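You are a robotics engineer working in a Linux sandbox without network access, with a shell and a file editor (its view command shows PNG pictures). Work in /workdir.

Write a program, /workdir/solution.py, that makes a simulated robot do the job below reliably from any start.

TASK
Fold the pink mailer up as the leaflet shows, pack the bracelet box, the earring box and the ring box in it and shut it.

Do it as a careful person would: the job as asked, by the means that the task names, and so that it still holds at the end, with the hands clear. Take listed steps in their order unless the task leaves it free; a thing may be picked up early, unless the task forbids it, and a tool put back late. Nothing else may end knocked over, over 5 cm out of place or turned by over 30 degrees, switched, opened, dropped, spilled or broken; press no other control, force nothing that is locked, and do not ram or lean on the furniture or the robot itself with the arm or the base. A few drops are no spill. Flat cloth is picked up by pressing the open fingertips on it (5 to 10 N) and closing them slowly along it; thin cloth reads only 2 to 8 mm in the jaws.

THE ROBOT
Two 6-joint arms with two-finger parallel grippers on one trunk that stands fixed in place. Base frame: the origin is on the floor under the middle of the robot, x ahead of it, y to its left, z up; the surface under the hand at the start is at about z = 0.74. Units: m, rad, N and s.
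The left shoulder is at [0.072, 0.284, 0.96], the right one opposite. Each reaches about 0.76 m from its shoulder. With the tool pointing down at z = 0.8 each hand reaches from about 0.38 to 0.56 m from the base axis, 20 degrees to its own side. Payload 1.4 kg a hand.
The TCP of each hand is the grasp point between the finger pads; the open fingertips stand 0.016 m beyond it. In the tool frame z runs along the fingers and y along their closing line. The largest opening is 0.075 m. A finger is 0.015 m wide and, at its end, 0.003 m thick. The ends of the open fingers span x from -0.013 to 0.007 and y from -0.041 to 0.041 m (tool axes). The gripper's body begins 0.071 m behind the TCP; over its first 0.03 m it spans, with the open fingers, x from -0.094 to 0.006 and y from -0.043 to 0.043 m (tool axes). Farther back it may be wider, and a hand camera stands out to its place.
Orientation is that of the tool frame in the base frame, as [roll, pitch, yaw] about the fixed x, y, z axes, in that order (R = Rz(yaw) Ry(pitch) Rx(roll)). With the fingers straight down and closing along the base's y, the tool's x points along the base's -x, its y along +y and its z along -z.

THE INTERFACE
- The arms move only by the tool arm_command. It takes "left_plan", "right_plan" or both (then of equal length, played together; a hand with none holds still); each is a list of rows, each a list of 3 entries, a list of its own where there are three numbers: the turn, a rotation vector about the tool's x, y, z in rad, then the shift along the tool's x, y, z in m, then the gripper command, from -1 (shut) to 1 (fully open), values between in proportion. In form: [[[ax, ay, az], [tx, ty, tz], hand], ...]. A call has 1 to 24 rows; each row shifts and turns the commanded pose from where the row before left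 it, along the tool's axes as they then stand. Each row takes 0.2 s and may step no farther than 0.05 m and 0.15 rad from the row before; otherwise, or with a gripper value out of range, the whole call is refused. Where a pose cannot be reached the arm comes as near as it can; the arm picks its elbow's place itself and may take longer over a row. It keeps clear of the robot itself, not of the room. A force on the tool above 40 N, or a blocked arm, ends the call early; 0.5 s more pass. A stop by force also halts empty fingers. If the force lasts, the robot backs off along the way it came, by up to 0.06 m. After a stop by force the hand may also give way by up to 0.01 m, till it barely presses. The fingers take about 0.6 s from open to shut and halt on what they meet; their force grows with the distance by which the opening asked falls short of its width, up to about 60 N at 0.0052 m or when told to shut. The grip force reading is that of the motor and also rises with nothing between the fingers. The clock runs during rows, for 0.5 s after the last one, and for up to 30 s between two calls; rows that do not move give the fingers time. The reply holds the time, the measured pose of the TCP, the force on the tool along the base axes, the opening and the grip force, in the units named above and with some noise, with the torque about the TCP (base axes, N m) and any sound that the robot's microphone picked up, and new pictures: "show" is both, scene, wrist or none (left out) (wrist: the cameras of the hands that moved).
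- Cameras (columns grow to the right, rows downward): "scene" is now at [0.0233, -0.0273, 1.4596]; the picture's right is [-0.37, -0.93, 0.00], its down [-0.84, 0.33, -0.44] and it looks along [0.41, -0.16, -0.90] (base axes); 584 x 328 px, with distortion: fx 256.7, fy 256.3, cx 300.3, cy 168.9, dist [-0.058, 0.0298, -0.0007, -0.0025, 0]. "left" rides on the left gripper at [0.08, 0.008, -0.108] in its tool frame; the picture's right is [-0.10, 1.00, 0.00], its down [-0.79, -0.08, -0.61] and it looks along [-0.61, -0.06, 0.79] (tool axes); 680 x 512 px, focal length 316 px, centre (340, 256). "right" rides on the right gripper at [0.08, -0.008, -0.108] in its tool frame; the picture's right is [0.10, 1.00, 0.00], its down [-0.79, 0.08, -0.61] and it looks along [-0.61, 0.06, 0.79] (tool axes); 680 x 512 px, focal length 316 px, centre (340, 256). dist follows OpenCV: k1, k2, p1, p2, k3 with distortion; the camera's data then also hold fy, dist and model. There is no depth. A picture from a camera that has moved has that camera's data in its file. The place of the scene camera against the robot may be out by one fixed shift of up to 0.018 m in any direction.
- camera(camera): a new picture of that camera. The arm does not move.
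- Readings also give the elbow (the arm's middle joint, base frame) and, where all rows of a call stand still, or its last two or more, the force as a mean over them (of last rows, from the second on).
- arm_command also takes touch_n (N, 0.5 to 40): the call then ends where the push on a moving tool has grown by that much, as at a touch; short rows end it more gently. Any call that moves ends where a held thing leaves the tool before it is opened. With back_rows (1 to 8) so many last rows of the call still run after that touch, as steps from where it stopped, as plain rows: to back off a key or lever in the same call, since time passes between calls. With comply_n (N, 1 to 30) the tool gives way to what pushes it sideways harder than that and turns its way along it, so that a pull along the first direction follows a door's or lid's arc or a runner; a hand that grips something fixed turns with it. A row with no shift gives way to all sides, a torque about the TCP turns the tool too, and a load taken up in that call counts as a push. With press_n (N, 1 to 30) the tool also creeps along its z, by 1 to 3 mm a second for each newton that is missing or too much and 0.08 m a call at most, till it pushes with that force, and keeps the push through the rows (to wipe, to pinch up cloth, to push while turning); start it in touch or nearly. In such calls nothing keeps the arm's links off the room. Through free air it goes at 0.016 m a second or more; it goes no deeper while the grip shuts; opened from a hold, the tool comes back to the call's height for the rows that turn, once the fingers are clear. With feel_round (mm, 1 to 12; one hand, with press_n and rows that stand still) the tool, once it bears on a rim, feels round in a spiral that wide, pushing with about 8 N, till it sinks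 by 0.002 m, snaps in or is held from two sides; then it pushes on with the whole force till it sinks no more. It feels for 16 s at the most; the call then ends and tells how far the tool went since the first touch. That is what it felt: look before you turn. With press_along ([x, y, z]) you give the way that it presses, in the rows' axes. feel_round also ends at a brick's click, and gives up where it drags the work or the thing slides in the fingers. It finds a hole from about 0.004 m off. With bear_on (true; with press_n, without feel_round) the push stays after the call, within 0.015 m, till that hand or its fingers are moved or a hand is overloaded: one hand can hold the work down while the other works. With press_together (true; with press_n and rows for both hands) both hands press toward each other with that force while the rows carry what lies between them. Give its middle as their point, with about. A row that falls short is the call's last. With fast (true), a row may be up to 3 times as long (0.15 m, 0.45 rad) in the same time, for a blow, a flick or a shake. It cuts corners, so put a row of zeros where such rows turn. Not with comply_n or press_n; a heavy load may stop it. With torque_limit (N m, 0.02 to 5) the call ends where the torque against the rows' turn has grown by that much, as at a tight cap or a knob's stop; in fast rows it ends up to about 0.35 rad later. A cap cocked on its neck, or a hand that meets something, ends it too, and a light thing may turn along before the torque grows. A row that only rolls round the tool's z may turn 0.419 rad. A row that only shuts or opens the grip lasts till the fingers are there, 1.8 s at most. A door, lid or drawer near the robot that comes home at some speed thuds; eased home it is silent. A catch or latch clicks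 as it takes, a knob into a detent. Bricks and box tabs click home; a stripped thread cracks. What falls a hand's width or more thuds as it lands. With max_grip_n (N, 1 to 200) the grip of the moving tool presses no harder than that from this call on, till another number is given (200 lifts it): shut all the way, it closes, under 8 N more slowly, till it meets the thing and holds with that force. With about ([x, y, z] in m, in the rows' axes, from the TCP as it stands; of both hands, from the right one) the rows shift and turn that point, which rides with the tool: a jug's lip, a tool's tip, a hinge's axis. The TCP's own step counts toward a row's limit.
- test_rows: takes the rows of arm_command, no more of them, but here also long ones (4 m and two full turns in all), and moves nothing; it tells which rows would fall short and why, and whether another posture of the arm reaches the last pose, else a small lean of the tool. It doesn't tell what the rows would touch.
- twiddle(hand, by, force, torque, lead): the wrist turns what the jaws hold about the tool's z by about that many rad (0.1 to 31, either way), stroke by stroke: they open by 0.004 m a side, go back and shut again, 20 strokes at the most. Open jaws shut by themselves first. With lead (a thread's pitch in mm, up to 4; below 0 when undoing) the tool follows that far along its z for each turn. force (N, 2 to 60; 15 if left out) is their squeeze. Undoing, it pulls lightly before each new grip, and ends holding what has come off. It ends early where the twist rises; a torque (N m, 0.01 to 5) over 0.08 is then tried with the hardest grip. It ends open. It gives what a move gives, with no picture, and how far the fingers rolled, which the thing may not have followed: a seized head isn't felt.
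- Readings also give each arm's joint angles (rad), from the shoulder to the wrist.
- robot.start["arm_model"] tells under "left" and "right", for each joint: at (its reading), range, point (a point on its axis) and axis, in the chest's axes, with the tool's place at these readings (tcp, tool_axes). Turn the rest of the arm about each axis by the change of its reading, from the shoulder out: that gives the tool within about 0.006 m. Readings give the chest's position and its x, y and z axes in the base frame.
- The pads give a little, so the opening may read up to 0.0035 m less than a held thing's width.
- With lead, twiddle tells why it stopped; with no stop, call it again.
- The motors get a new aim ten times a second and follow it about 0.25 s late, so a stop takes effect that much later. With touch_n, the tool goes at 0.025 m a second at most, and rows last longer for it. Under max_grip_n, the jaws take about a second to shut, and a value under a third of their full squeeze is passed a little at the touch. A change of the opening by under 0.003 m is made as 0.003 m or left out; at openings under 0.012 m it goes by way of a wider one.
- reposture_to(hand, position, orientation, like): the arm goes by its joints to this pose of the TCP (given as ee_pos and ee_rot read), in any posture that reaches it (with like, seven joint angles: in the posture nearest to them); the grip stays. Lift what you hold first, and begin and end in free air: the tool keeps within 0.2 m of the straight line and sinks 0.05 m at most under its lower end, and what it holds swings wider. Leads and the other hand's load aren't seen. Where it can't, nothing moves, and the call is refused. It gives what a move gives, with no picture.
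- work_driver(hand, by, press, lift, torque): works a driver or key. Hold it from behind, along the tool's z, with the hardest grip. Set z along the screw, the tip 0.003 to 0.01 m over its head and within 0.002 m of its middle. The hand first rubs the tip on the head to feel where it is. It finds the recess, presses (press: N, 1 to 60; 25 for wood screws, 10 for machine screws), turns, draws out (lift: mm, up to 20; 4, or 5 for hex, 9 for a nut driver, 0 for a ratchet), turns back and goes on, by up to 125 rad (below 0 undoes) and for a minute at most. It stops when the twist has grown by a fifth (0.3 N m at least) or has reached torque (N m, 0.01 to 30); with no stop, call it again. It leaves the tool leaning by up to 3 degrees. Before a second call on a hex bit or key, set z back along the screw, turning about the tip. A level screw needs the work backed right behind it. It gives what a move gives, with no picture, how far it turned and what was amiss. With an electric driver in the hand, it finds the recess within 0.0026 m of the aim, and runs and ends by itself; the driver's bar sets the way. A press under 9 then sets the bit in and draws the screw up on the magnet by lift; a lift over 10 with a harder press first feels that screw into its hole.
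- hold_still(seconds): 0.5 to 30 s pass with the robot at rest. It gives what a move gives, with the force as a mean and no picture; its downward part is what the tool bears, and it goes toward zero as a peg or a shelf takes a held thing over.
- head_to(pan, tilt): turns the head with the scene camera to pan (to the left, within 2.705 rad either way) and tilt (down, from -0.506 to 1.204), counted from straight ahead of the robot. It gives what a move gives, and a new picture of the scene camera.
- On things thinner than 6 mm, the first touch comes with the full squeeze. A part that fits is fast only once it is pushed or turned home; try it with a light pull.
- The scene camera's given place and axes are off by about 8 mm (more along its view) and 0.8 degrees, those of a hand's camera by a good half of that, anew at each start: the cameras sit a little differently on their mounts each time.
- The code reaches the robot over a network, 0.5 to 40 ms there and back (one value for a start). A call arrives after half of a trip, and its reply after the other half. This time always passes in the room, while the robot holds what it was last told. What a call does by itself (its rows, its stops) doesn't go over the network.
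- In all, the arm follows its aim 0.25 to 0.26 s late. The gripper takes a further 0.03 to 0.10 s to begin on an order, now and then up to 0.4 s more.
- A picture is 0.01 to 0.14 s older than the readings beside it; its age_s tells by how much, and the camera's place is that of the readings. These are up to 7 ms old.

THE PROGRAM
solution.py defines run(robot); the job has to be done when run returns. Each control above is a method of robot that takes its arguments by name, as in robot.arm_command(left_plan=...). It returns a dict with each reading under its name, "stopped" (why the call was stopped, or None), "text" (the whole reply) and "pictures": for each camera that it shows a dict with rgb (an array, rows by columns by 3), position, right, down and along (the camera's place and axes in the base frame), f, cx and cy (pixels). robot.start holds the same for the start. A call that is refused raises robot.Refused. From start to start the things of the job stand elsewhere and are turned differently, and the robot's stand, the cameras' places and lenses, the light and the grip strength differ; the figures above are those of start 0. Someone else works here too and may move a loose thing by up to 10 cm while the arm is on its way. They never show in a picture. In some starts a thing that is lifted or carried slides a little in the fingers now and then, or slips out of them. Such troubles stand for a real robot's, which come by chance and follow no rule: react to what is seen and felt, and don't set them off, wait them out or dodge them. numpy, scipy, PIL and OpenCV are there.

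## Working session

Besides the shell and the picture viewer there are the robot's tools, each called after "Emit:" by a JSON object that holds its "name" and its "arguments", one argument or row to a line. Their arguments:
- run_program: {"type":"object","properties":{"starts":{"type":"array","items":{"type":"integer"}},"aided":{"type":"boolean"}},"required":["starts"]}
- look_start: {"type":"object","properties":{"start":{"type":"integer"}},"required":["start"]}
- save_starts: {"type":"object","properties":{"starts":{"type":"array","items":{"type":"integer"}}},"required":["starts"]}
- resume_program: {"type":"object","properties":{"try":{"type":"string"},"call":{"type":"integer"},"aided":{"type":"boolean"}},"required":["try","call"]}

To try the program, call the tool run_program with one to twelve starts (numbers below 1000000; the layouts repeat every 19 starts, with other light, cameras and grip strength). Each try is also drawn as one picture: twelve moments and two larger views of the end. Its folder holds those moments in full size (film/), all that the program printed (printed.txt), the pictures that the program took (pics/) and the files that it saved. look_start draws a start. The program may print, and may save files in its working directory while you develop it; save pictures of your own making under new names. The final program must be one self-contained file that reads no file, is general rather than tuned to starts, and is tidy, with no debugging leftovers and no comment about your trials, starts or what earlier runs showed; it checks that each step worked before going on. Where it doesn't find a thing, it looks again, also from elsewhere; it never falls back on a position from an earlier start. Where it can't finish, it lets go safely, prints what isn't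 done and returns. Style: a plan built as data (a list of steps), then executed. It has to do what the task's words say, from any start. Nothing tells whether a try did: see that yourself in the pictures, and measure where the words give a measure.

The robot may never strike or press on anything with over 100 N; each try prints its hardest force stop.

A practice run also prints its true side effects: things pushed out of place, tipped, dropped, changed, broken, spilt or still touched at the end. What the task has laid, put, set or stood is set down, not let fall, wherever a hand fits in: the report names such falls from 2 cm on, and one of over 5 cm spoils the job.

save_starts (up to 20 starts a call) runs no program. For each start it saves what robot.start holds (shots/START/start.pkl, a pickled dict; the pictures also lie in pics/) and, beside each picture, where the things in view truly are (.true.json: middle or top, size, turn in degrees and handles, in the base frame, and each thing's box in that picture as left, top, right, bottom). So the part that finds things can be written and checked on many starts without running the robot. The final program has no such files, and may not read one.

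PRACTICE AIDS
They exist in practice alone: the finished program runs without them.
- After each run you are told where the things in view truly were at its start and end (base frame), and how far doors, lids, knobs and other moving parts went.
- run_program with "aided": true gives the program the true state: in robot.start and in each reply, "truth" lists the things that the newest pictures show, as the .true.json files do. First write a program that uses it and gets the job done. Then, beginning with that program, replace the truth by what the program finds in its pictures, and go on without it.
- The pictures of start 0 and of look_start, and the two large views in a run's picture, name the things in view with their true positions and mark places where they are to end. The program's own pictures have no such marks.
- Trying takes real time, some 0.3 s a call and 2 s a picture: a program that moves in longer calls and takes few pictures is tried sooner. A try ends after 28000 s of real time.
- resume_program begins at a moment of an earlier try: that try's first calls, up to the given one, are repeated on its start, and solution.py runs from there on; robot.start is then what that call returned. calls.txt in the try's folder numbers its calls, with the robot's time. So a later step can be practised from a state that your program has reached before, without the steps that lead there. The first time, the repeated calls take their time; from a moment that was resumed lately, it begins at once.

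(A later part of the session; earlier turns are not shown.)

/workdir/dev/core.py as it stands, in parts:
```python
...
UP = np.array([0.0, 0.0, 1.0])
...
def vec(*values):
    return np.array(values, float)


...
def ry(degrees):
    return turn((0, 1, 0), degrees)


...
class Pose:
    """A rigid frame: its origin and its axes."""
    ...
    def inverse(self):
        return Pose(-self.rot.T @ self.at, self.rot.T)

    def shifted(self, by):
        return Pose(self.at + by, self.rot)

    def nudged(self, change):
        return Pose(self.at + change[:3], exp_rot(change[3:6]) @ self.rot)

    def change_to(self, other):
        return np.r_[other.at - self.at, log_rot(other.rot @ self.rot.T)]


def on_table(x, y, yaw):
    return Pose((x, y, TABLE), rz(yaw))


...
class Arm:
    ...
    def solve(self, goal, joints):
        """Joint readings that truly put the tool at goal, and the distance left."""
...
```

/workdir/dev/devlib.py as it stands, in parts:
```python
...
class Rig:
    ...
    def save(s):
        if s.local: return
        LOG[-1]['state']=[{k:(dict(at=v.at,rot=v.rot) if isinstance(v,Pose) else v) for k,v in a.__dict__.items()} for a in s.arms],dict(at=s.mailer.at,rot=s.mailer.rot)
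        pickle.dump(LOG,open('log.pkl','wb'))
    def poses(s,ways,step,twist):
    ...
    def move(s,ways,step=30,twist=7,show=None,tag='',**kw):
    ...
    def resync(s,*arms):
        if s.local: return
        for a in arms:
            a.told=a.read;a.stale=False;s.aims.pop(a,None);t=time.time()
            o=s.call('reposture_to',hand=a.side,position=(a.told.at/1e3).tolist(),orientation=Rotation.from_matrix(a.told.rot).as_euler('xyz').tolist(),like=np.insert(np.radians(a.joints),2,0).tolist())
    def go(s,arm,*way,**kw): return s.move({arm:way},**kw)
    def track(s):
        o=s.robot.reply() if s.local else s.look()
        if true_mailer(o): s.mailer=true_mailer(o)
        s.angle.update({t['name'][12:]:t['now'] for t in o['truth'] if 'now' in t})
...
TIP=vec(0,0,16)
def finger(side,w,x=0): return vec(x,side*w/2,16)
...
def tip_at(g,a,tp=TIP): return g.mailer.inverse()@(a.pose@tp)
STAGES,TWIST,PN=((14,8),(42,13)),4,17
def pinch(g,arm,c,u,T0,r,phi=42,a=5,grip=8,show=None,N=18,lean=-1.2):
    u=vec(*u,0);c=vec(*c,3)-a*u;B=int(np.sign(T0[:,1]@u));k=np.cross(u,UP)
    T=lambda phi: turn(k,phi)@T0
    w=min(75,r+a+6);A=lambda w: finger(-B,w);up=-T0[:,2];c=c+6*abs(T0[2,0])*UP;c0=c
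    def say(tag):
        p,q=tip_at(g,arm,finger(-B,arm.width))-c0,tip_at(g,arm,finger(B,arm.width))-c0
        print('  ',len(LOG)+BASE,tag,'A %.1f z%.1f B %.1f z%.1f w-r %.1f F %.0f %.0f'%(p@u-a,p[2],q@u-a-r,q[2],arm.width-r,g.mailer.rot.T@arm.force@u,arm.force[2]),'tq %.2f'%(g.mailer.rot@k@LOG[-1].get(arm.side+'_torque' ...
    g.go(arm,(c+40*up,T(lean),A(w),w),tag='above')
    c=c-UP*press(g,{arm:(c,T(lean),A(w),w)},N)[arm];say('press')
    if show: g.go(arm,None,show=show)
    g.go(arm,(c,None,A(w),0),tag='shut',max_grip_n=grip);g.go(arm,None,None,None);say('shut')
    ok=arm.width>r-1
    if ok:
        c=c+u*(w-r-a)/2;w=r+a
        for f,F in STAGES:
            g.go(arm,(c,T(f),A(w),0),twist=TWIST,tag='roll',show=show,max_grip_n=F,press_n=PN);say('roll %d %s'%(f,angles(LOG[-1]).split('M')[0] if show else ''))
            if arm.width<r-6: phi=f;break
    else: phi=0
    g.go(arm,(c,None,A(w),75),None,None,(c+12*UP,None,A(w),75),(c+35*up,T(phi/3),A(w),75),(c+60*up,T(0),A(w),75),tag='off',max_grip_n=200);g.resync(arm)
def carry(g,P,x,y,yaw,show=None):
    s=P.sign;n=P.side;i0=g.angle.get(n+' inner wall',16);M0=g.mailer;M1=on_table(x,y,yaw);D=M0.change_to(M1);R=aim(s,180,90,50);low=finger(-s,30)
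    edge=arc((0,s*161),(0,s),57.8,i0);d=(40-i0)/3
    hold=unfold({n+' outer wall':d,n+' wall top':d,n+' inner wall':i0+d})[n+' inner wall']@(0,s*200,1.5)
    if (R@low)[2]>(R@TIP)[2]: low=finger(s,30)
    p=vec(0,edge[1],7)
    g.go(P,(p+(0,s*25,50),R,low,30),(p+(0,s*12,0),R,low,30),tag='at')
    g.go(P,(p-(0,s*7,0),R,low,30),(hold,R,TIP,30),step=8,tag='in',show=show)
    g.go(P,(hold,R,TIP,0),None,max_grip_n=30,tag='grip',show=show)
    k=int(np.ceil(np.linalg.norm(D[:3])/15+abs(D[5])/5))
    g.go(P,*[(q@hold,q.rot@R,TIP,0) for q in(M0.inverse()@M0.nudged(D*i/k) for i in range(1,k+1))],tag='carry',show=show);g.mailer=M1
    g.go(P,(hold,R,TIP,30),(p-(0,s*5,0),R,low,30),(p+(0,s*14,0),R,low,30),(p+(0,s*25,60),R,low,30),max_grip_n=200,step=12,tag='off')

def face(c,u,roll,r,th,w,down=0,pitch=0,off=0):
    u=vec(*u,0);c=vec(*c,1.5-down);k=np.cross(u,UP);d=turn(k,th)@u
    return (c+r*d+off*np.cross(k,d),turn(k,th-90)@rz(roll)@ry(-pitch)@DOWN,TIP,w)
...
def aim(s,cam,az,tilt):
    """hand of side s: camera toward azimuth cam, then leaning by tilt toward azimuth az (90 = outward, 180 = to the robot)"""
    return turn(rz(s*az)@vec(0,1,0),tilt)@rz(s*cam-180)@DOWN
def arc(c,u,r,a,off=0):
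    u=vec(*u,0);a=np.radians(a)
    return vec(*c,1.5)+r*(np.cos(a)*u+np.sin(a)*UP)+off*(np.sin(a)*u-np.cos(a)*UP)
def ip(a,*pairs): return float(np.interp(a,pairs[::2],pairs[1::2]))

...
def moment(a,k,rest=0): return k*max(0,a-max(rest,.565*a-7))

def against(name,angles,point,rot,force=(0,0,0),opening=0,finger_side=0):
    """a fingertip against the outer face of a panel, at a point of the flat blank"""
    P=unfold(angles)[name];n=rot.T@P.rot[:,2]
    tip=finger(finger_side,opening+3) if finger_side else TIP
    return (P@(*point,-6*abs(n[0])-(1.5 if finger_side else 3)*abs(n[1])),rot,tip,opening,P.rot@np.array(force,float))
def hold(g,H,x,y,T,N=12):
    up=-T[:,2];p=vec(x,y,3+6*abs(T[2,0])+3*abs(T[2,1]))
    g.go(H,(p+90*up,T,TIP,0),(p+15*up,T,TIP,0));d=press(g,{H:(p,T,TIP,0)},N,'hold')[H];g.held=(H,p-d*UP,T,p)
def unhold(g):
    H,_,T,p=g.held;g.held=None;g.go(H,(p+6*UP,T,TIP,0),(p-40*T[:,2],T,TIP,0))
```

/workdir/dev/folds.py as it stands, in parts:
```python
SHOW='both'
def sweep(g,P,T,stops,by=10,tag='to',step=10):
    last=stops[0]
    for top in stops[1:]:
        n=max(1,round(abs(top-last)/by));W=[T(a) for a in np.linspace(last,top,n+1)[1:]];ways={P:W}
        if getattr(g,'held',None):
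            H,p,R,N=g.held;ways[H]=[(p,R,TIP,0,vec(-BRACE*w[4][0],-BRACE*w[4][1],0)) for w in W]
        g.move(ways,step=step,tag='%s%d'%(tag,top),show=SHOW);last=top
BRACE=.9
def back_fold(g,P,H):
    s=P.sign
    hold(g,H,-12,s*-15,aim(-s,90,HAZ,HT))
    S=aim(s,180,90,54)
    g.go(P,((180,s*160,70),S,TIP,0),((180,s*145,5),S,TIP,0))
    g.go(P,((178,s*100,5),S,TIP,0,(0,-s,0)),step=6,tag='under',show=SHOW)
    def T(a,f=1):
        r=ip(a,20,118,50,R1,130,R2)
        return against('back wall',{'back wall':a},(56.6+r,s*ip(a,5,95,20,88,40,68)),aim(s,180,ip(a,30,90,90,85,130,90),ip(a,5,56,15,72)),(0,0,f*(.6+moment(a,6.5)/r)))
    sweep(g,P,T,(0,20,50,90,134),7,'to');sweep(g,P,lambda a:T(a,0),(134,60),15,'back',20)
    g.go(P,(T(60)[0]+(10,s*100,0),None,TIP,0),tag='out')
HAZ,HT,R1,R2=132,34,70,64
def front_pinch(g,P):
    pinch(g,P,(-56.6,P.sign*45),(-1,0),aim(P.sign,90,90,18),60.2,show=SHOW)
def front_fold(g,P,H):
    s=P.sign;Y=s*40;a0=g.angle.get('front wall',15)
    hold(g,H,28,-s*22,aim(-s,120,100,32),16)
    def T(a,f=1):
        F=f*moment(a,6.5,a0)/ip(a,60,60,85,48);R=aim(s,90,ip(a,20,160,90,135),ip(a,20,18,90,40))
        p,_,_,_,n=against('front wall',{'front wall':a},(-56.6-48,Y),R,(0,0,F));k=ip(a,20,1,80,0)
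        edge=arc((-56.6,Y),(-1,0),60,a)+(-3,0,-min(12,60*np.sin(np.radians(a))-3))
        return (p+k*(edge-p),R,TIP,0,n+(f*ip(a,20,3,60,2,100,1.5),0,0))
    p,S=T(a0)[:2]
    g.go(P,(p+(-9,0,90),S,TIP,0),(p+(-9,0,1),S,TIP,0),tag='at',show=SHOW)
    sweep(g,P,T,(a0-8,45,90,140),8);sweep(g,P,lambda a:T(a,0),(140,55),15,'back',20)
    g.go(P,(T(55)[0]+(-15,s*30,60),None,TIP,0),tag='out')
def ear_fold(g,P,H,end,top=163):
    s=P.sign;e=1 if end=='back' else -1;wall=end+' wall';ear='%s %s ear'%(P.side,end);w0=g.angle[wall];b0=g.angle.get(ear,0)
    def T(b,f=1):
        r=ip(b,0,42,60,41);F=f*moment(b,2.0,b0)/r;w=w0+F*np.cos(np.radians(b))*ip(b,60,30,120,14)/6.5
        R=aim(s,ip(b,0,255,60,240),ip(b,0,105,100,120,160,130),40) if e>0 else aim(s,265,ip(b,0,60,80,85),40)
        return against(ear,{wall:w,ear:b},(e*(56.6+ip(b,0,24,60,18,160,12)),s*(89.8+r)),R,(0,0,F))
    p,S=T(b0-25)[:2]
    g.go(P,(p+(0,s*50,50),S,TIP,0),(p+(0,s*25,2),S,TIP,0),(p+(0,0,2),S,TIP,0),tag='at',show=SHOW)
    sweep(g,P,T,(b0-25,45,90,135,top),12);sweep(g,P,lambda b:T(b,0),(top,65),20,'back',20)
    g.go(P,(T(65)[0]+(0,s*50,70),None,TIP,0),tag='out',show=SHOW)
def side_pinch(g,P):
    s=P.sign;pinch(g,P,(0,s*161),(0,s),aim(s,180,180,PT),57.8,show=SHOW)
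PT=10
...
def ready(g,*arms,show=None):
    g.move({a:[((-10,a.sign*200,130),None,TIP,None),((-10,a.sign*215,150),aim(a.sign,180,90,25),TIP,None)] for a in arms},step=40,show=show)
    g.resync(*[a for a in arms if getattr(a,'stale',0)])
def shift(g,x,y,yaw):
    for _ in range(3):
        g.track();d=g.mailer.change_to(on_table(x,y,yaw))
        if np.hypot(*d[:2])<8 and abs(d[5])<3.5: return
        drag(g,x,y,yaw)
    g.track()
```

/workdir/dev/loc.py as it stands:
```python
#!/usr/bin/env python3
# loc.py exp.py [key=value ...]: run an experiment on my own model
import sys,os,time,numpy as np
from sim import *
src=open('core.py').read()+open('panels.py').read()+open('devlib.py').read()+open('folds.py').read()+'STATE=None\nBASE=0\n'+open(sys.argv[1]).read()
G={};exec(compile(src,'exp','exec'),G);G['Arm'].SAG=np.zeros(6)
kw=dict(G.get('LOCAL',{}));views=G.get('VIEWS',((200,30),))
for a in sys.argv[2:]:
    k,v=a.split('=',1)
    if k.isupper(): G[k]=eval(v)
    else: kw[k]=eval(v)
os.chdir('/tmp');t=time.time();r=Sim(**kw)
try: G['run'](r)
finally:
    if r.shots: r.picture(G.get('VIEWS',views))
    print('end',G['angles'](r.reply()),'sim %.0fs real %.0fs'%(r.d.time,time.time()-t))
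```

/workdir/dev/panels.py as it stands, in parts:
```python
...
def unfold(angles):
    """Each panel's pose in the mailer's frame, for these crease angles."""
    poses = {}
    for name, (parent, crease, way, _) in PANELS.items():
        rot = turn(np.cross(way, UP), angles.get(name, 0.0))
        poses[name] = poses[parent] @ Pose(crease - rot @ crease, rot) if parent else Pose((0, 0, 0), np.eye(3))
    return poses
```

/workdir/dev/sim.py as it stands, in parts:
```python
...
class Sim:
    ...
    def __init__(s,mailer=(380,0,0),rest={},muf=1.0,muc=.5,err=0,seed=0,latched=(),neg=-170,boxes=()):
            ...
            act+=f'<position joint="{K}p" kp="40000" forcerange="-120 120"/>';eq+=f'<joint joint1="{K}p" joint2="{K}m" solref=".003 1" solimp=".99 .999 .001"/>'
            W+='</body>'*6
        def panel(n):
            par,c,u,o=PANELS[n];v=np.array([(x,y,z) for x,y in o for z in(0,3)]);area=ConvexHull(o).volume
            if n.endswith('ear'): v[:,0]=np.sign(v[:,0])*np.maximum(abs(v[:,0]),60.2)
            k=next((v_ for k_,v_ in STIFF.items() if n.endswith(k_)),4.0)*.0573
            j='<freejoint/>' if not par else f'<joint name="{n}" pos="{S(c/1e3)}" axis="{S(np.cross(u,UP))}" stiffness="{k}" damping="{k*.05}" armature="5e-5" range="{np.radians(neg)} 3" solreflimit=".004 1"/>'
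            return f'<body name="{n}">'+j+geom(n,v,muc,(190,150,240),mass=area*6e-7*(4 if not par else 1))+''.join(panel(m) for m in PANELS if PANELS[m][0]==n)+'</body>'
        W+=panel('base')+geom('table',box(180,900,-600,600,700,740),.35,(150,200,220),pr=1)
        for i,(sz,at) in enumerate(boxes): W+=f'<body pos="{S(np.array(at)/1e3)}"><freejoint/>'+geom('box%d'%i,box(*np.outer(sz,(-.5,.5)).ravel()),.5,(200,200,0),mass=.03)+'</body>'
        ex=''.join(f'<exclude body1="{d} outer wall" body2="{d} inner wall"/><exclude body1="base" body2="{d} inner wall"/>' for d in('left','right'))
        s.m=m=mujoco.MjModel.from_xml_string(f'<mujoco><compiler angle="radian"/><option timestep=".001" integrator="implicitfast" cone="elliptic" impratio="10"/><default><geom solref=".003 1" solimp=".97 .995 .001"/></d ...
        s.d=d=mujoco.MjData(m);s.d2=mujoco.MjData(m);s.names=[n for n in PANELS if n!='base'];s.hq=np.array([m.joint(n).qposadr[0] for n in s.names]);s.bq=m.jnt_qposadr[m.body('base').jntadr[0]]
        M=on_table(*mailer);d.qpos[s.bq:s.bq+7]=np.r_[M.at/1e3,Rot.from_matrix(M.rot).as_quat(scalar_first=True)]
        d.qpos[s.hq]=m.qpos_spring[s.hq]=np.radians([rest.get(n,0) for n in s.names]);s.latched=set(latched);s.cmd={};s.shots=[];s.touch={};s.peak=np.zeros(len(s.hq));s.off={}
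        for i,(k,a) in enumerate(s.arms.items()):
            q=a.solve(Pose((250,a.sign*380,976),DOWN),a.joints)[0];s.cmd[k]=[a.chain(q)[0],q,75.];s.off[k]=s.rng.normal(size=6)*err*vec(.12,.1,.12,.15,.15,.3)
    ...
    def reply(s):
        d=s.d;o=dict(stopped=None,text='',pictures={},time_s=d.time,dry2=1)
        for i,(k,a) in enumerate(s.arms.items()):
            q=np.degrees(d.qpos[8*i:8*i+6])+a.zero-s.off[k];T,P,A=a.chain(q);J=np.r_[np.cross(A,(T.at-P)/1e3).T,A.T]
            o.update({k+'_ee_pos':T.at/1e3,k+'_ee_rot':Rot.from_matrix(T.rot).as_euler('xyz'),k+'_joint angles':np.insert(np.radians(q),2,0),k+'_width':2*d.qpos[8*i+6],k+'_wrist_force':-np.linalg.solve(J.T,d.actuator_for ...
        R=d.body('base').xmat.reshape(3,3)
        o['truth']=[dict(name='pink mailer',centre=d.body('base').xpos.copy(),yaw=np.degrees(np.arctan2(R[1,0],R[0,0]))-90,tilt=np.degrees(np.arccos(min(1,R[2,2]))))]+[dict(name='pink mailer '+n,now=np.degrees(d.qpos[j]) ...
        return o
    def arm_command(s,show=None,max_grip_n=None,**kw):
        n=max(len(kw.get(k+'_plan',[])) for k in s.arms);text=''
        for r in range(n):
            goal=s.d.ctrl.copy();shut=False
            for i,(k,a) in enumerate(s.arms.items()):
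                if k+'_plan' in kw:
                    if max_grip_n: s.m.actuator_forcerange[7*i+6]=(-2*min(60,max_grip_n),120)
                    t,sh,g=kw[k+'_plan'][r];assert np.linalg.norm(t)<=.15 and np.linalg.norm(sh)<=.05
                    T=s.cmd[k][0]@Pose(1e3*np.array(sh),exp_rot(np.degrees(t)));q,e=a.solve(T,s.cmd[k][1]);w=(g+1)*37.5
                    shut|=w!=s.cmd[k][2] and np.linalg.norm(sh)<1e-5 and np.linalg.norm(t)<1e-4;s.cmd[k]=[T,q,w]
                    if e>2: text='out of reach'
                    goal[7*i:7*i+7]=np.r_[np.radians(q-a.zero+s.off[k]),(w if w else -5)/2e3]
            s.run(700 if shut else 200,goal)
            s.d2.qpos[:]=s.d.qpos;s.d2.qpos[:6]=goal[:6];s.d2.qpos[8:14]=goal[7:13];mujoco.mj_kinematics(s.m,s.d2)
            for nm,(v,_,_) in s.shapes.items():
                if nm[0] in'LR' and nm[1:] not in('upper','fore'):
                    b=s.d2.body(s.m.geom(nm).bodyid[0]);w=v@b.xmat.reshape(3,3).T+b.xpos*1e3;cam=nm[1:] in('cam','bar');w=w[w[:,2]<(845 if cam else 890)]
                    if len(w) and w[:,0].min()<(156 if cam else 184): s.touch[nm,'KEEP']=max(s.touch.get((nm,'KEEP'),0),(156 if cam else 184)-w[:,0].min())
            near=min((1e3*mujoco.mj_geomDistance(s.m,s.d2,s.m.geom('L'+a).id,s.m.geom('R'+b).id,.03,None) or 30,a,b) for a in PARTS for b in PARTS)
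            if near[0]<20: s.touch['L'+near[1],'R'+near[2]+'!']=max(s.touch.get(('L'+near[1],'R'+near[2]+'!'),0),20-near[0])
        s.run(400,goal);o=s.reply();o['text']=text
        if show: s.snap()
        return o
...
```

```bash
cd /workdir/dev; python - <<'E'
s=open('devlib.py').read()
s=s.replace("edge=arc((0,s*161),(0,s),57.8,i0);d=(40-i0)/3","edge=arc((0,s*161),(0,s),57.8,i0)").replace("unfold({n+' outer wall':d,n+' wall top':d,n+' inner wall':i0+d})","unfold({n+' outer wall':2,n+' wall top':6,n+' inner wall':32})")
s=s.replace("max_grip_n=F,press_n=PN)","max_grip_n=F)").replace("g.go(arm,(c,T(f),A(w),0)","g.go(arm,(c-f/20*UP,T(f),A(w),0)").replace("max_grip_n=200);g.resync(arm)","max_grip_n=200)").replace("((14,8),(42,13))","((14,8),(44,14))")
open('devlib.py','w').write(s)
s=open('folds.py').read()
a=s.index('def front_pinch');b=s.index('def ear_fold')
s=s[:a]+'''def front_pinch(g,P):
    pinch(g,P,(-80,P.sign*89.8),(0,P.sign),aim(P.sign,180,180,0),51.7,show=SHOW)
def wing_pinch(g,P):
    pinch(g,P,(184,P.sign*81.7),(0,P.sign),aim(P.sign,180,180,10),51.6,show=SHOW)
def front_fold(g,P,H):
    s=P.sign
    hold(g,H,FX,-s*22,aim(-s,120,100,32),16)
    def T(a,f=1):
        R=aim(s,ip(a,30,270,90,FC),ip(a,30,90,90,FA),40);r=ip(a,10,42,50,50)
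        return against('front wall',{'front wall':a},(-56.6-r,s*ip(a,10,80,40,68,90,55)),R,(0,0,f*moment(a,6.5)/r))
    S=T(0)[1];p=vec(-97,s*150,5.5)
    g.go(P,(p+(0,s*15,60),S,TIP,0),(p+(0,s*5,0),S,TIP,0),tag='at',show=SHOW)
    g.go(P,(p-(0,s*25,0),S,TIP,0,(0,-s,0)),(p-(0,s*55,0),S,TIP,0,(0,-2*s,0)),(p-(0,s*68,-1),S,TIP,0,(0,-2*s,1)),step=6,tag='under',show=SHOW)
    sweep(g,P,T,(14,45,90,FT),8);sweep(g,P,lambda a:T(a,0),(FT,55),15,'back',20)
    g.go(P,(T(55)[0]+(-15,s*40,60),None,TIP,0),tag='out')
FX,FC,FA,FT=25,265,110,140
'''+s[b:]
a=s.index('def shift(');s=s[:a]
s=s.replace("aim(s,180,180,PT)","aim(s,180,180,0)")
open('folds.py','w').write(s)
s=open('sim.py').read().replace("muf=1.0","muf=.55").replace(",.35,(150,200,220)",",.45,(150,200,220)").replace("(4 if not par else 1)","(1.5 if not par else 1)")
s=s.replace("def arm_command(s,show=None,max_grip_n=None,**kw):","def arm_command(s,show=None,max_grip_n=None,**kw):")
open('sim.py','w').write(s)
E
cat > l7.py <<'E'
LOCAL=dict(mailer=(395,0,0),rest={'right lid wing':18,'back wall':69,'lid':-13,'right inner wall':18,'left inner wall':18});VIEWS=((215,25),)
def run(robot):
    g=Rig(robot);L,R=g.arms;g.track()
    g.quiet=True;ready(g,L,R);front_pinch(g,R);ready(g,R);g.track();g.quiet=False
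    front_fold(g,R,L)
E
./loc.py l7.py | ./flt 260
```

```text
7 press 3 r d11.1 F16 z-0.1
 7 press A -8.1 z-0.1 B 2.7 z-2.7 w-r 10.9 F 4 18 tq 0.00 grip -1
 10 shut A -6.0 z-0.1 B -0.3 z-2.6 w-r 5.8 F 4 17 tq 0.00 grip 8
 11 roll 14 Li=18 Rfe=17 Ri=18 Rw=18 b=67 lid=-15 A 2.2 z0.7 B -2.4 z12.4 w-r -3.2 F 4 16 tq 0.00 grip 8
 12 roll 44 Li=18 Rfe=46 Ri=18 Rw=18 b=67 lid=-15 A 13.6 z15.1 B -17.2 z36.7 w-r -21.6 F 3 14 tq 0.00 grip 14
15 l(22,30,19) e(-2,0,0) F(-2,1,1) Li=18 Rfe=12 Ri=18 Rw=18 b=67 lid=-15 M397,4,740 -2 t0 Rm0~rfe:18 Rm0~table:3 Rp0~fw:18 Rp0~rfe:19
21 hold 4 l d12.2 F14 z0.0
22 at r(-97,-156,6) e(0,-1,0) F(-1,-1,4) Li=18 Rfe=12 Ri=18 Rw=18 b=67 lid=-15 M398,2,740 -2 t0 
23 under r(-97,-87,4) e(0,-5,-3) F(-1,-6,4) Li=18 Rfe=54 Ri=9 Rt=-8 Rw=18 b=67 f=6 lid=-15 M401,7,740 -6 t0 Rbody~riw:6 Rm0~rfe:1 Rm1~rfe:1 Rm2~rfe:1 Rp0~rfe:3 Rp0~table:18 Rp1~rfe:3
 IK miss right 2 [ 21.5 27.8 149.1 -18.6 55.5 118. ]
24 to45 r(-99,-78,21) e(-3,-11,-10) F(0,-6,-7) l(32,21,8) e(7,-1,14) F(-1,6,16) Li=18 Rfe=57 Ri=18 Rw=18 b=67 f=25 lid=-15 M398,11,743 -9 t3 out of reach Rbody~riw:1 Rp0~rfe:7 Rp1~rfe:3 Rp2~rfe:1
 IK miss right 3 [ 22.1 26.2 149.6 -19.2 56.7 118. ]
 IK miss right 3 [ 22.5 25.1 149.5 -19.8 57.9 118. ]
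 IK miss right 3 [ 22.9 24.2 149.3 -20.3 59.1 118. ]
 IK miss right 2 [ 23.3 23.7 148.9 -20.9 60.5 118. ]
 IK miss right 2 [ 23.8 23.4 148.5 -21.6 61.9 118. ]
 IK miss right 1 [ 24.2 23.4 148.1 -22.5 63.4 118. ]
25 to90 r(-78,-75,30) e(-16,-20,-22) F(-8,-8,-5) l(36,23,7) e(11,1,13) F(3,5,14) Li=18 Rfe=43 Ri=18 Rw=18 b=67 f=66 lid=-15 M403,15,741 -10 t1 out of reach Rp0~rfe:11 Rp1~rfe:1 Rp2~rfe:1
26 to140 r(-34,-81,10) e(-11,-26,-28) F(-7,-4,0) l(37,18,7) e(12,-4,13) F(4,3,10) Li=18 Rfe=55 Ri=18 Rw=18 b=67 f=46 lid=-15 M432,19,740 -2 t0 out of reach Rp0~rfe:15 Rp1~rfe:1 Rp2~rfe:1
 IK miss right 2 [ 23.8 23.4 148.4 -21.7 62.1 118. ]
 IK miss right 3 [ 23. 24.1 149.2 -20.5 59.4 118. ]
 IK miss right 3 [ 22.2 25.8 149.6 -19.4 57.1 118. ]
27 back55 r(-91,-63,40) e(0,1,1) F(-1,1,4) l(32,21,7) e(7,-1,12) F(-2,5,14) Li=18 Rfe=25 Ri=18 Rw=18 b=67 f=31 lid=-15 M426,24,740 -7 t0 Rp0~rfe:9 Rp1~rfe:2 Rp2~rfe:1
28 out r(-104,-103,99) e(1,1,0) F(4,2,-3) Li=18 Rfe=25 Ri=18 Rw=18 b=67 f=31 lid=-15 M426,24,740 -7 t0 
end Li=18 Rfe=25 Ri=18 Rw=18 b=67 f=31 lid=-15 M426,24,740 -7 t0 sim 44s real 12s
```

View /tmp/a.png

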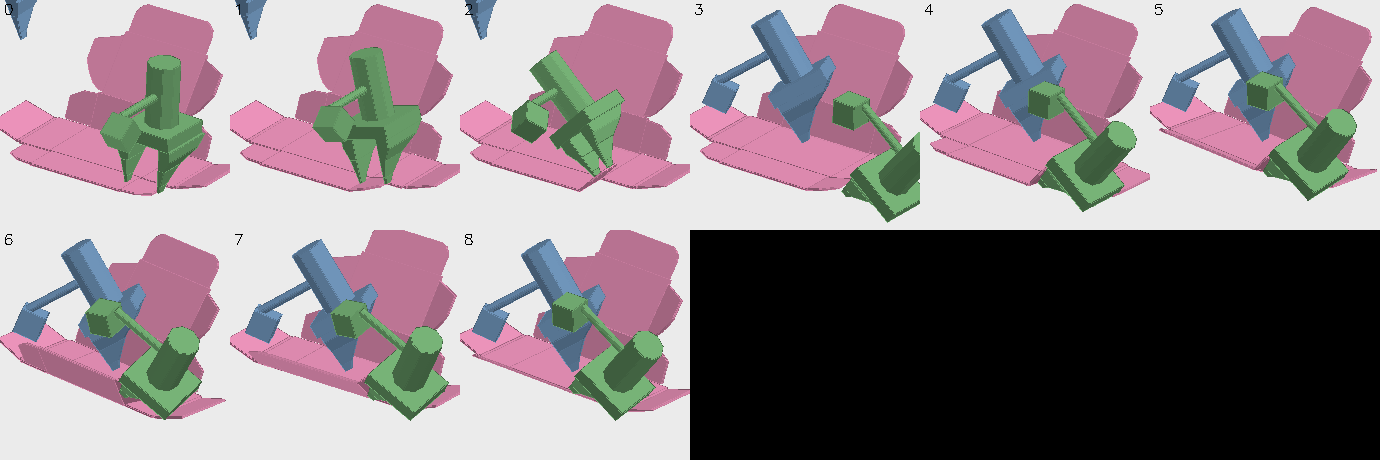

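```bash
cd /workdir/dev; python - <<'E'
s=open('devlib.py').read()
a=s.index('def carry(');b=s.index('def face(')
s=s[:a]+'''def grasp_side(g,P,show=None):
    s=P.sign;n=P.side;i0=g.angle.get(n+' inner wall',16);R=aim(s,180,90,50);low=min(finger(1,30),finger(-1,30),key=lambda f:(R@f)[2])
    p=vec(0,arc((0,s*161),(0,s),57.8,i0)[1],7);at=unfold({n+' outer wall':2,n+' wall top':6,n+' inner wall':32})[n+' inner wall']@(0,s*200,1.5)
    g.go(P,(p+(0,s*25,50),R,low,30),(p+(0,s*12,0),R,low,30),tag='at')
    g.go(P,(p-(0,s*7,0),R,low,30),(at,R,TIP,30),step=8,tag='in')
    g.go(P,(at,R,TIP,0),None,max_grip_n=40,tag='grip',show=show);g.grasp=P,at,R,p,low
def carry(g,M1,show=None):
    P,at,R,p,low=g.grasp;M0=g.mailer;D=M0.change_to(M1);k=int(np.ceil(np.linalg.norm(D[:3])/15+np.linalg.norm(D[3:])/4))
    g.go(P,*[(q@at,q.rot@R,TIP,0) for q in(M0.inverse()@M0.nudged(D*i/k) for i in range(1,k+1))],tag='carry',show=show);g.mailer=M1
def release_side(g):
    P,at,R,p,low=g.grasp;s=P.sign
    g.go(P,(at,R,TIP,30),(p-(0,s*5,0),R,low,30),(p+(0,s*14,0),R,low,30),(p+(0,s*25,60),R,low,30),max_grip_n=200,step=12,tag='off')

'''+s[b:]
open('devlib.py','w').write(s)
s=open('folds.py').read()
a=s.index('def front_pinch');b=s.index('def wing_pinch');s=s[:a]+s[b:]
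a=s.index('def front_fold');b=s.index('def ear_fold')
s=s[:a]+'''def front_fold(g,P,H):
    s=P.sign;Y=s*FY;flat=g.mailer;c=vec(56.6,0,0);tilted=flat@Pose(c-ry(11)@c,ry(11))
    def T(a,f=1):
        F=f*moment(a,6.5)/ip(a,60,60,85,48);R=aim(s,90,ip(a,20,170,90,135),ip(a,20,28,90,40))
        p,_,_,_,n=against('front wall',{'front wall':a},(-56.6-48,Y),R,(0,0,F));k=ip(a,20,1,80,0)
        edge=arc((-56.6,Y),(-1,0),60,a)+(2,0,-ip(a,20,14,50,18))
        return (p+k*(edge-p),R,TIP,0,n+(f*ip(a,20,1,40,2,100,1.5),0,0))
    carry(g,tilted);g.mailer=flat;S=T(20)[1]
    g.go(P,((-122,Y+s*40,100),S,TIP,0),((-122,Y,8),S,TIP,0),((-108,Y,8),S,TIP,0),tag='at',show=SHOW)
    g.mailer=tilted;release_side(g);g.mailer=flat
    hold(g,H,FX,-s*22,aim(-s,120,100,32),17);g.go(H,None,show=SHOW)
    sweep(g,P,T,(20,45,90,FT),8);sweep(g,P,lambda a:T(a,0),(FT,55),15,'back',20)
    g.go(P,(T(55)[0]+(-15,s*30,60),None,TIP,0),tag='out')
FX,FY,FT=28,25,142
'''+s[b:]
open('folds.py','w').write(s)
E
cat > l7.py <<'E'
LOCAL=dict(mailer=(330,0,-10),rest={'right lid wing':18,'back wall':69,'lid':-13,'right inner wall':18,'left inner wall':18});VIEWS=((270,8),)
def run(robot):
    g=Rig(robot);L,R=g.arms;g.track()
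    g.quiet=True;ready(g,L,R);grasp_side(g,L);carry(g,on_table(400,0,0));g.track();g.quiet=False
    front_fold(g,R,L)
E
./loc.py l7.py | ./flt 260
```

```text
6 carry l(7,191,41) e(1,1,2) F(-5,-1,2) w3 Li=28 Lo=2 Lt=9 Ri=18 Rw=18 b=66 lid=-15 M387,-6,751 -3 t11 Lm0~liw:10 Lm1~liw:10 Lp0~liw:13 Lp1~liw:11 lbe~low:0
7 at r(-109,-26,8) e(-1,-1,0) F(-2,-3,3) Li=28 Lo=2 Lt=10 Ri=18 Rw=18 b=66 lid=-15 M391,-7,751 -2 t11 Lm0~liw:11 Lm1~liw:10 Lp0~liw:12 Lp1~liw:10 Rbody~KEEP:7 Rm1~fw:0 Rwrist2~KEEP:22
8 off l(0,240,66) e(0,-1,-1) F(0,-1,-1) w30 Li=18 Ri=18 Rw=18 b=66 lid=-15 M391,-7,751 -2 t11 Lp1~liw:0 Rwrist2~KEEP:8 lbe~low:0
9 l(25,30,19) e(-1,0,0) F(-2,1,1) Li=18 Ri=18 Rw=18 b=66 lid=-15 M391,-7,751 -2 t11 Rwrist2~KEEP:8
15 hold 4 l d13.8 F15 z0.1
16 l(32,18,7) e(4,-4,14) F(-6,6,16) Li=18 Ri=18 Rw=18 b=67 f=8 lid=-15 M396,-11,740 0 t0 Rm0~fw:2 Rm1~fw:2 Rwrist2~KEEP:8
17 to45 r(-98,-27,28) e(-2,-2,-1) F(-6,2,-2) l(34,17,7) e(6,-5,14) F(-2,5,14) Li=18 Ri=18 Rw=18 b=67 f=35 lid=-15 M398,-13,740 1 t0 Rm0~fw:7 Rwrist2~KEEP:6
18 to90 r(-54,-25,53) e(7,0,3) F(-4,4,-3) l(35,15,7) e(7,-7,15) F(3,4,14) Li=18 Ri=18 Rw=18 b=67 f=82 lid=-15 M401,-14,741 2 t1 Rm0~fw:5
19 to142 r(-14,-25,40) e(8,0,6) F(-8,-2,10) l(34,14,7) e(6,-8,14) F(4,3,12) Li=18 Ri=18 Rw=18 b=67 f=129 lid=-15 M404,-16,740 4 t0 Lbody~Rm1!:2 Lbody~Rm2!:2 Rm0~fw:9
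20 back55 r(-89,-25,36) e(0,0,0) F(-1,-3,2) l(35,13,7) e(7,-9,14) F(-2,3,12) Li=18 Ri=18 Rw=18 b=67 f=66 lid=-15 M405,-16,740 4 t0 Rm0~fw:9
21 out r(-103,-54,96) e(1,1,0) F(2,3,-2) Li=18 Ri=18 Rw=18 b=67 f=66 lid=-15 M405,-16,740 4 t0 
end Li=18 Ri=18 Rw=18 b=67 f=66 lid=-15 M405,-16,740 4 t0 sim 35s real 7s
```

```bash
cd /workdir/dev; python - <<'E'
s=open('folds.py').read()
a=s.index('def back_fold');b=s.index('HAZ,HT')
s=s[:a]+'''def back_fold(g,P,H):
    s=P.sign
    hold(g,H,-92,s*-40,aim(-s,90,90,35),12)
    S=aim(s,180,90,54)
    g.go(P,((180,s*160,70),S,TIP,0),((180,s*145,5),S,TIP,0))
    g.go(P,((178,s*100,5),S,TIP,0,(0,-s,0)),step=6,tag='under',show=SHOW)
    def A(a):
        U={'front wall':a,'back wall':a/3.5,'lid':a/8};W=unfold(U)['front wall'].inverse();R=aim(s,180,90,ip(a,2,56,8,70))
        p=against('lid',U,(175,s*ip(a,2,95,8,85,18,68)),W.rot.T@R)
        return (W@p[0],R,TIP,0,vec(0,0,0))
    sweep(g,P,A,(0,20,FA),3,'A',15);sweep(g,P,A,(FA,16),6,'A',25)
    unhold(g);sweep(g,P,A,(16,4),4,'A',25);g.track()
    hold(g,H,-12,s*-15,aim(-s,90,HAZ,HT),14)
    def T(a,f=1):
        r=ip(a,20,118,50,R1,130,R2)
        return against('back wall',{'back wall':a},(56.6+r,s*ip(a,5,95,20,88,40,68)),aim(s,180,ip(a,30,90,90,85,130,90),ip(a,5,56,15,72)),(0,0,f*(.6+moment(a,6.5)/r)))
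    sweep(g,P,T,(10,20,50,90,134),7,'to');sweep(g,P,lambda a:T(a,0),(134,60),15,'back',20)
    g.go(P,(T(60)[0]+(10,s*100,0),None,TIP,0),tag='out')
FA=55
'''+s[b:]
a=s.index('def front_fold');b=s.index('FX,FY')
s=s[:a]+'''def front_fold(g,P,H):
    s=P.sign;Y=s*FY;a0=g.angle.get('front wall',22)
    hold(g,H,FX,-s*22,aim(-s,120,100,32),17)
    def T(a,f=1):
        F=f*moment(a,6.5,a0)/ip(a,60,60,85,48);R=aim(s,90,ip(a,20,160,90,135),ip(a,20,22,90,40))
        p,_,_,_,n=against('front wall',{'front wall':a},(-56.6-48,Y),R,(0,0,F));k=ip(a,20,1,80,0)
        edge=arc((-56.6,Y),(-1,0),60,a)+(0,0,-min(15,60*np.sin(np.radians(a))-5))
        return (p+k*(edge-p),R,TIP,0,n+(f*ip(a,20,1,40,2.5,100,1.5),0,0))
    p,S=T(a0)[:2]
    g.go(P,(p+(-12,0,90),S,TIP,0),(p+(-12,0,0),S,TIP,0),tag='at',show=SHOW)
    sweep(g,P,T,(a0-8,45,90,FT),8);sweep(g,P,lambda a:T(a,0),(FT,55),15,'back',20)
    g.go(P,(T(55)[0]+(-15,s*30,60),None,TIP,0),tag='out')
'''+s[b:]
s=s.replace("FX,FY,FT=28,25,142","FX,FY,FT=28,32,142")
open('folds.py','w').write(s)
E
cat > l7.py <<'E'
LOCAL=dict(mailer=(320,0,-12),rest={'right lid wing':18,'right inner wall':18,'left inner wall':18});VIEWS=((250,15),)
def run(robot):
    g=Rig(robot);L,R=g.arms;g.track()
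    g.quiet=True;ready(g,L,R);g.quiet=False;back_fold(g,R,L);unhold(g);g.quiet=True;ready(g,L,R);g.track()
    grasp_side(g,L);carry(g,on_table(400,0,0));release_side(g);g.track();g.quiet=False
    front_fold(g,R,L)
E
./loc.py l7.py | ./flt 260 | sed 's/Li=18 //; s/Ri=18 //'
```

```text
Traceback (most recent call last):
  File "/workdir/dev/./loc.py", line 6, in <module>
    G={};exec(compile(src,'exp','exec'),G);G['Arm'].SAG=np.zeros(6)
              ~~~~~~~^^^^^^^^^^^^^^^^^^
  File "exp", line 566
    HAZ,HT))
          ^
SyntaxError: unmatched ')'
```

```bash
cd /workdir/dev; python - <<'E'
s=open('folds.py').read()
a=s.index('HAZ,HT))');b=s.index('HAZ,HT,R1');s=s[:a]+s[b:]
open('folds.py','w').write(s)
E
./loc.py l7.py | ./flt 260 | sed 's/Li=18 //; s/Ri=18 //'
```

```text
2 l(-91,48,20) e(1,-1,1) F(0,1,4) Rw=18 M320,0,740 -12 t0 
5 hold 1 l d4.1 F12 z0.0
6 r(180,-146,5) e(0,-1,0) F(-1,-1,1) Rw=18 M320,-1,740 -12 t0 Lm0~fw:7 Lp0~fw:8
7 under r(180,-100,5) e(2,0,0) F(3,-1,-1) Rw=28 b=2 M324,2,740 -10 t0 Lm0~fw:6 Lp0~fw:7 Rp0~rlw:0 Rp1~rlw:1
8 A20 r(162,-70,86) e(4,-2,-1) F(4,-1,-3) l(-85,37,7) e(7,-3,4) F(-1,2,8) Rw=32 b=9 f=17 lid=5 M329,8,757 -5 t17 Lm0~fw:7 Lp0~fw:5 Rp0~rlw:1 Rp1~rlw:1
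9 A55 r(53,-69,205) e(4,-1,-1) F(6,-1,-2) l(-86,36,7) e(6,-4,5) F(-1,2,8) Rw=18 b=24 f=52 lid=9 M310,10,787 -5 t53 Lm0~fw:8 Lp0~fw:4 Rp0~rlw:2 Rp1~rlw:1
10 A16 r(163,-71,69) e(-1,0,-1) F(-3,0,2) l(-87,35,7) e(5,-5,4) F(0,1,6) Rw=22 b=7 f=19 M325,4,759 -7 t19 Lm0~fw:4 Lp0~fw:4 Rp0~rlw:2 Rp2~rlw:1
11 l(-91,62,39) e(1,-1,0) F(3,-2,-3) Lo=2 Rw=23 b=9 f=23 M325,5,758 -7 t15 Lm0~fw:3 Lp0~fw:1 Rp2~rlw:0
12 A4 r(174,-93,14) e(-1,-1,-2) F(0,0,-2) Rw=22 b=8 f=23 M324,4,740 -8 t0 Rp1~rlw:1 Rp2~rlw:0
13 l(-18,23,19) e(-1,1,0) F(-2,3,3) Rw=22 b=8 f=23 M324,4,740 -8 t0 
17 hold 2 l d6.9 F13 z0.0
18 to20 r(169,-90,37) e(0,-2,1) F(-3,-2,2) l(-3,13,7) e(9,-2,7) F(-2,2,7) Rw=30 b=17 f=23 lid=3 M333,3,740 -4 t0 Rp0~rlw:2 Rp1~rlw:2
19 to50 r(114,-71,52) e(6,-3,2) F(7,-3,-3) l(-2,13,7) e(10,-2,7) F(-4,2,7) Rw=20 b=58 f=23 lid=2 M333,3,740 -4 t0 Rp0~rlw:5 Rp1~rlw:1 Rp2~rlw:1
20 to90 r(58,-70,65) e(-6,-2,-4) F(5,-2,-5) l(3,8,11) e(15,-7,11) F(-4,1,5) Rw=18 b=65 f=23 lid=2 M305,9,743 -17 t3 Rp0~lid:5 Rp0~rlw:5 Rp1~lid:4 Rp1~rlw:0
21 to134 r(2,-71,46) e(-16,-3,-7) F(2,-3,3) l(5,12,10) e(17,-3,10) F(-2,1,3) Rw=23 b=44 f=23 lid=7 M282,50,742 -45 t2 Lp0~bw:2 Rbody~rlw:1 Rp0~lid:4
22 back60 r(97,-68,57) e(-2,0,0) F(-3,-1,3) l(-1,12,7) e(11,-3,7) F(1,1,4) Rw=18 b=37 f=23 lid=3 M280,46,740 -35 t0 Lp0~bw:5 Rbody~lid:1 Rbody~rlw:2 Rbody~tf:3
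23 out r(109,-169,58) e(0,-1,1) F(-4,2,2) Rw=18 b=30 f=23 lid=-2 M280,46,740 -35 t0 Rbody~tf:0
24 l(-26,30,40) e(1,-1,0) F(2,-3,-3) Rw=18 b=30 f=23 lid=-2 M280,46,740 -35 t0 
 IK miss left 59 [ -2.9 71.2 45.2 88. 52.9 -50.6]
 IK miss left 27 [ -2.3 71.8 50.7 88. 52.5 -50. ]
 IK miss left 3 [ -1.7 73.4 53.7 88. 52.2 -49.3]
end Rw=18 b=30 f=23 lid=-2 M280,46,740 -35 t0 sim 46s real 11sTraceback (most recent call last):
  File "/workdir/dev/./loc.py", line 13, in <module>
    try: G['run'](r)
         ~~~~~~~~^^^
  File "exp", line 635, in run
  File "exp", line 492, in grasp_side
  File "exp", line 426, in go
  File "exp", line 410, in move
  File "exp", line 360, in call
  File "/workdir/dev/sim.py", line 95, in arm_command
    t,sh,g=kw[k+'_plan'][r];assert np.linalg.norm(t)<=.15 and np.linalg.norm(sh)<=.05
                                   ^^^^^^^^^^^^^^^^^^^^^^^^^^^^^^^^^^^^^^^^^^^^^^^^^^
AssertionError
```

```bash
cd /workdir/dev; sed -i 's/muf=.55/muf=.8/; s/,.45,(150,200,220)/,.65,(150,200,220)/' sim.py; sed -i 's/aim(-s,90,HAZ,HT),14)/aim(-s,90,HAZ,HT),19)/; s/aim(-s,120,100,32),17)/aim(-s,120,100,32),18)/' folds.py; ./loc.py l7.py | ./flt 260 | sed 's/Li=18 //; s/Ri=18 //' | sed -n '9,40p'
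```

```text
12 A4 r(174,-93,14) e(-1,-1,-2) F(0,0,-2) Rw=21 b=6 f=24 M328,8,740 -7 t0 Rp1~rlw:1
13 l(-18,23,19) e(-1,1,0) F(-1,3,3) Rw=21 b=6 f=24 M328,8,740 -7 t0 
15 hold 0 l d5.3 F17 z-0.1
16 to20 r(170,-91,37) e(0,-3,1) F(-4,-2,2) l(-6,15,7) e(6,0,5) F(-4,3,9) Rw=30 b=16 f=24 lid=3 M334,8,740 -4 t0 Rp0~rlw:3 Rp1~rlw:2
17 to50 r(115,-72,54) e(7,-4,4) F(8,-3,-2) l(-5,15,7) e(7,0,5) F(-5,3,8) Rw=20 b=54 f=24 lid=4 M334,9,740 -3 t0 Rp0~rlw:5 Rp1~rlw:1 Rp2~rlw:1
18 to90 r(59,-70,66) e(-5,-2,-2) F(6,-2,-4) l(1,11,10) e(13,-4,9) F(-5,1,4) Rw=18 b=68 f=24 lid=4 M308,19,742 -11 t2 Rp0~lid:6 Rp0~rlw:5 Rp2~rlw:1
19 to134 r(3,-71,45) e(-15,-3,-8) F(2,-3,3) l(3,14,10) e(15,-1,9) F(-2,1,3) Rw=23 b=44 f=24 lid=4 M288,60,742 -41 t2 Lp0~bw:3 Rbody~rlw:1 Rp0~lid:6 Rp1~lid:2
20 back60 r(97,-68,57) e(-2,0,0) F(-3,-1,3) l(-4,12,7) e(8,-3,6) F(1,1,4) Rw=18 b=37 f=24 lid=2 M288,60,740 -37 t0 Lp0~bw:1 Rbody~rlw:1 Rbody~tf:3 Rp0~lid:1
21 out r(109,-169,58) e(0,-1,1) F(-4,2,2) Rw=18 b=31 f=24 lid=-2 M288,60,740 -37 t0 
22 l(-26,30,40) e(1,-1,0) F(2,-3,-3) Rw=18 b=31 f=24 lid=-2 M288,60,740 -37 t0 
 IK miss left 27 [ -3.2 64.3 53.8 88. 54.7 -45.3]
 IK miss left 166 [ -3.4 77.5 26.7 88. 54.3 -52.6]
 IK miss left 126 [ -2.8 87. 15. 88. 54. -52.2]
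 IK miss left 63 [ -2.2 82.3 34.2 88. 53.7 -51.9]
end Rw=18 b=31 f=24 lid=-2 M288,60,740 -37 t0 sim 44s real 11sTraceback (most recent call last):
  File "/workdir/dev/./loc.py", line 13, in <module>
    try: G['run'](r)
         ~~~~~~~~^^^
  File "exp", line 635, in run
  File "exp", line 492, in grasp_side
  File "exp", line 426, in go
  File "exp", line 410, in move
  File "exp", line 360, in call
  File "/workdir/dev/sim.py", line 95, in arm_command
    t,sh,g=kw[k+'_plan'][r];assert np.linalg.norm(t)<=.15 and np.linalg.norm(sh)<=.05
                                   ^^^^^^^^^^^^^^^^^^^^^^^^^^^^^^^^^^^^^^^^^^^^^^^^^^
AssertionError
```

```bash
cd /workdir/dev; python - <<'E'
s=open('devlib.py').read()
a=s.index('def hold(')
s=s[:a]+'''def hold(g,H,x,y,T,N=12):
    up=-T[:,2];p=vec(x,y,9+6*abs(T[2,0])+3*abs(T[2,1]));q=g.quiet;g.quiet=True
    g.go(H,(p+80*up,T,TIP,0),(p+10*up,T,TIP,0),(p,T,TIP,0));g.quiet=q
    g.go(H,*[None]*9,press_n=N,bear_on=True,tag='hold');g.held=(H,p,T)
def unhold(g):
    H,p,T=g.held;g.held=None;q=g.quiet;g.quiet=True;g.go(H,(p+18*UP,T,TIP,0),(p+15*UP-35*T[:,2],T,TIP,0));g.resync(H);g.quiet=q
'''
s=s.replace("""        if s.local: return
        for a in arms:
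            a.told=a.read;""","""        for a in arms:
            a.told=a.read;""")
open('devlib.py','w').write(s)
s=open('folds.py').read()
a=s.index("        if getattr(g,'held',None)");b=s.index("        g.move(ways,step=step")
s=s[:a]+s[b:]
s=s.replace("g.move(ways,step=step,tag='%s%d'%(tag,top),show=SHOW);last=top","g.move(ways,step=step,tag='%s%d'%(tag,top),show=SHOW);last=top\n        if getattr(g,'held',None) and not g.quiet and tag!='back': print('    H',tip_at(g,g.held[0])-g.held[1],g.mailer.rot.T@g.held[0].force)")
s=s.replace("HT),19)","HT),17)").replace("100,32),18)","100,32),17)")
open('folds.py','w').write(s)
s=open('sim.py').read()
s=s.replace("def arm_command(s,show=None,max_grip_n=None,**kw):\n","""def reposture_to(s,hand,position,orientation,like):
        T=Pose(1e3*np.array(position),Rot.from_euler('xyz',orientation).as_matrix());a=s.arms[hand];i=list(s.arms).index(hand);q=a.solve(T,s.cmd[hand][1])[0];s.cmd[hand][:2]=T,q
        goal=s.d.ctrl.copy();goal[7*i:7*i+6]=np.radians(q-a.zero+s.off[hand]);s.run(500,goal);return s.reply()
    bear={}
    def arm_command(s,show=None,max_grip_n=None,press_n=None,bear_on=False,**kw):
        s.bear={k:v for k,v in s.bear.items() if k+'_plan' not in kw}
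        if press_n: s.bear.update({k:press_n+2 for k in s.arms if k+'_plan' in kw})
        o=s.rows(show,max_grip_n,**kw)
        if press_n and not bear_on: s.bear={k:v for k,v in s.bear.items() if k+'_plan' not in kw}
        return o
    def rows(s,show,max_grip_n,**kw):
""")
s=s.replace("""                if k+'_plan' in kw:
                    if max_grip_n""","""                if k in s.bear:
                    s.cmd[k][0]=s.cmd[k][0].shifted(-UP*np.clip(.2*(s.bear[k]-s.reply()[k+'_wrist_force'][2]),-4,4));s.cmd[k][1]=a.solve(*s.cmd[k][:2])[0];goal[7*i:7*i+6]=np.radians(s.cmd[k][1]-a.zero+s.off[k])
                if k+'_plan' in kw:
                    if max_grip_n""")
open('sim.py','w').write(s)
E
./loc.py l7.py | ./flt 260 | sed 's/Li=18 //; s/Ri=18 //' | sed -n '9,50p'
```

```text
 H [ 8.3 -4.7 -5.8] [-2.6 4.2 13.7]
11 A4 r(174,-93,14) e(-1,-1,-2) F(0,0,-2) Rw=21 b=6 f=24 M328,7,740 -7 t0 Lm0~fw:7 Lp0~fw:2 Rp1~rlw:1
13 hold l(-11,15,7) e(1,0,-6) F(-7,6,18) Rw=21 b=6 f=24 M328,7,740 -7 t0 Rp1~rlw:0
14 to20 r(169,-91,37) e(0,-3,1) F(-4,-2,2) Rw=30 b=16 f=24 lid=3 M332,7,740 -5 t0 Rp0~rlw:3 Rp1~rlw:2
 H [ 5.2 -0.7 -6. ] [-6.2 4.9 14.2]
15 to50 r(113,-71,54) e(6,-3,4) F(7,-3,-2) Rw=21 b=54 f=24 lid=6 M333,7,740 -4 t0 Rp0~rlw:6 Rp1~rlw:1 Rp2~rlw:2
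 H [ 6.5 -1.4 -6. ] [-7.5 6.1 17.9]
16 to90 r(66,-72,68) e(2,-4,-1) F(8,-4,-2) Rw=18 b=95 f=24 lid=3 M332,7,740 -5 t0 Rm0~lid:5 Rp0~lid:4 Rp0~rlw:4
 H [ 7.1 -2.3 -6. ] [-7.6 6.3 18.3]
17 to134 r(28,-73,52) e(10,-5,-1) F(9,-7,9) Rw=18 b=133 f=24 lid=-31 tuck=-11 M332,6,740 -5 t0 Lwrist2~tf:2 Rm0~lid:8 Rm0~rlw:2
 H [ 7.3 -3.1 -6. ] [-7.7 6.2 18.1]
18 back60 r(97,-68,58) e(-1,0,0) F(-3,0,3) Rw=22 b=72 f=24 lid=-9 tuck=-3 M332,6,740 -5 t0 Lwrist2~tf:8 Rbody~rlw:1 Rm0~lid:7 Rm0~rlw:1 Rp0~lid:1 Rp1~lid:2 Rp1~rlw:1
19 out r(109,-169,58) e(0,-1,1) F(-4,2,2) Rw=18 b=66 f=24 lid=-12 tuck=-3 M332,6,740 -5 t0 
29 hold l(29,22,7) e(1,0,-6) F(-7,7,16) Rw=18 b=66 f=24 lid=-12 tuck=-3 M393,-3,740 -1 t0 Lm0~liw:9 Lm1~liw:11 Lp0~liw:12 Lp1~liw:10 lbe~low:0
30 at r(-123,-32,11) e(0,0,0) F(0,-1,1) Rw=18 b=66 f=24 lid=-12 tuck=-3 M394,-3,740 -1 t0 
31 to45 r(-95,-31,33) e(2,1,2) F(-4,2,-1) Rw=18 b=66 f=49 lid=-12 tuck=-3 M394,-4,740 -1 t0 Rm0~fw:7 Rm1~fw:3
 H [ 4. -3.8 -5.9] [-6.4 6.5 18.4]
32 to90 r(-54,-41,50) e(8,-9,0) F(-4,2,-3) Rw=18 b=66 f=71 lid=-12 tuck=-3 M408,-11,744 7 t4 Rm0~fw:5
 H [14.8 -7.5 -4.2] [-4.9 5.3 15.9]
33 to142 r(-14,-40,38) e(8,-8,3) F(-9,-4,12) Rw=18 b=66 f=116 lid=-12 tuck=-3 M416,-14,740 11 t0 Rm0~fw:10
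 H [20.7 -8.6 -5.8] [-5. 5.3 16.9]
34 back55 r(-90,-32,37) e(0,0,0) F(-1,-3,2) Rw=18 b=66 f=58 lid=-12 tuck=-3 M416,-14,740 11 t0 Rm0~fw:10 Rm1~fw:2
35 out r(-104,-60,97) e(0,2,0) F(1,4,-1) Rw=18 b=66 f=58 lid=-12 tuck=-3 M416,-14,740 11 t0 
end Rw=18 b=66 f=58 lid=-12 tuck=-3 M416,-14,740 11 t0 sim 69s real 16s
```

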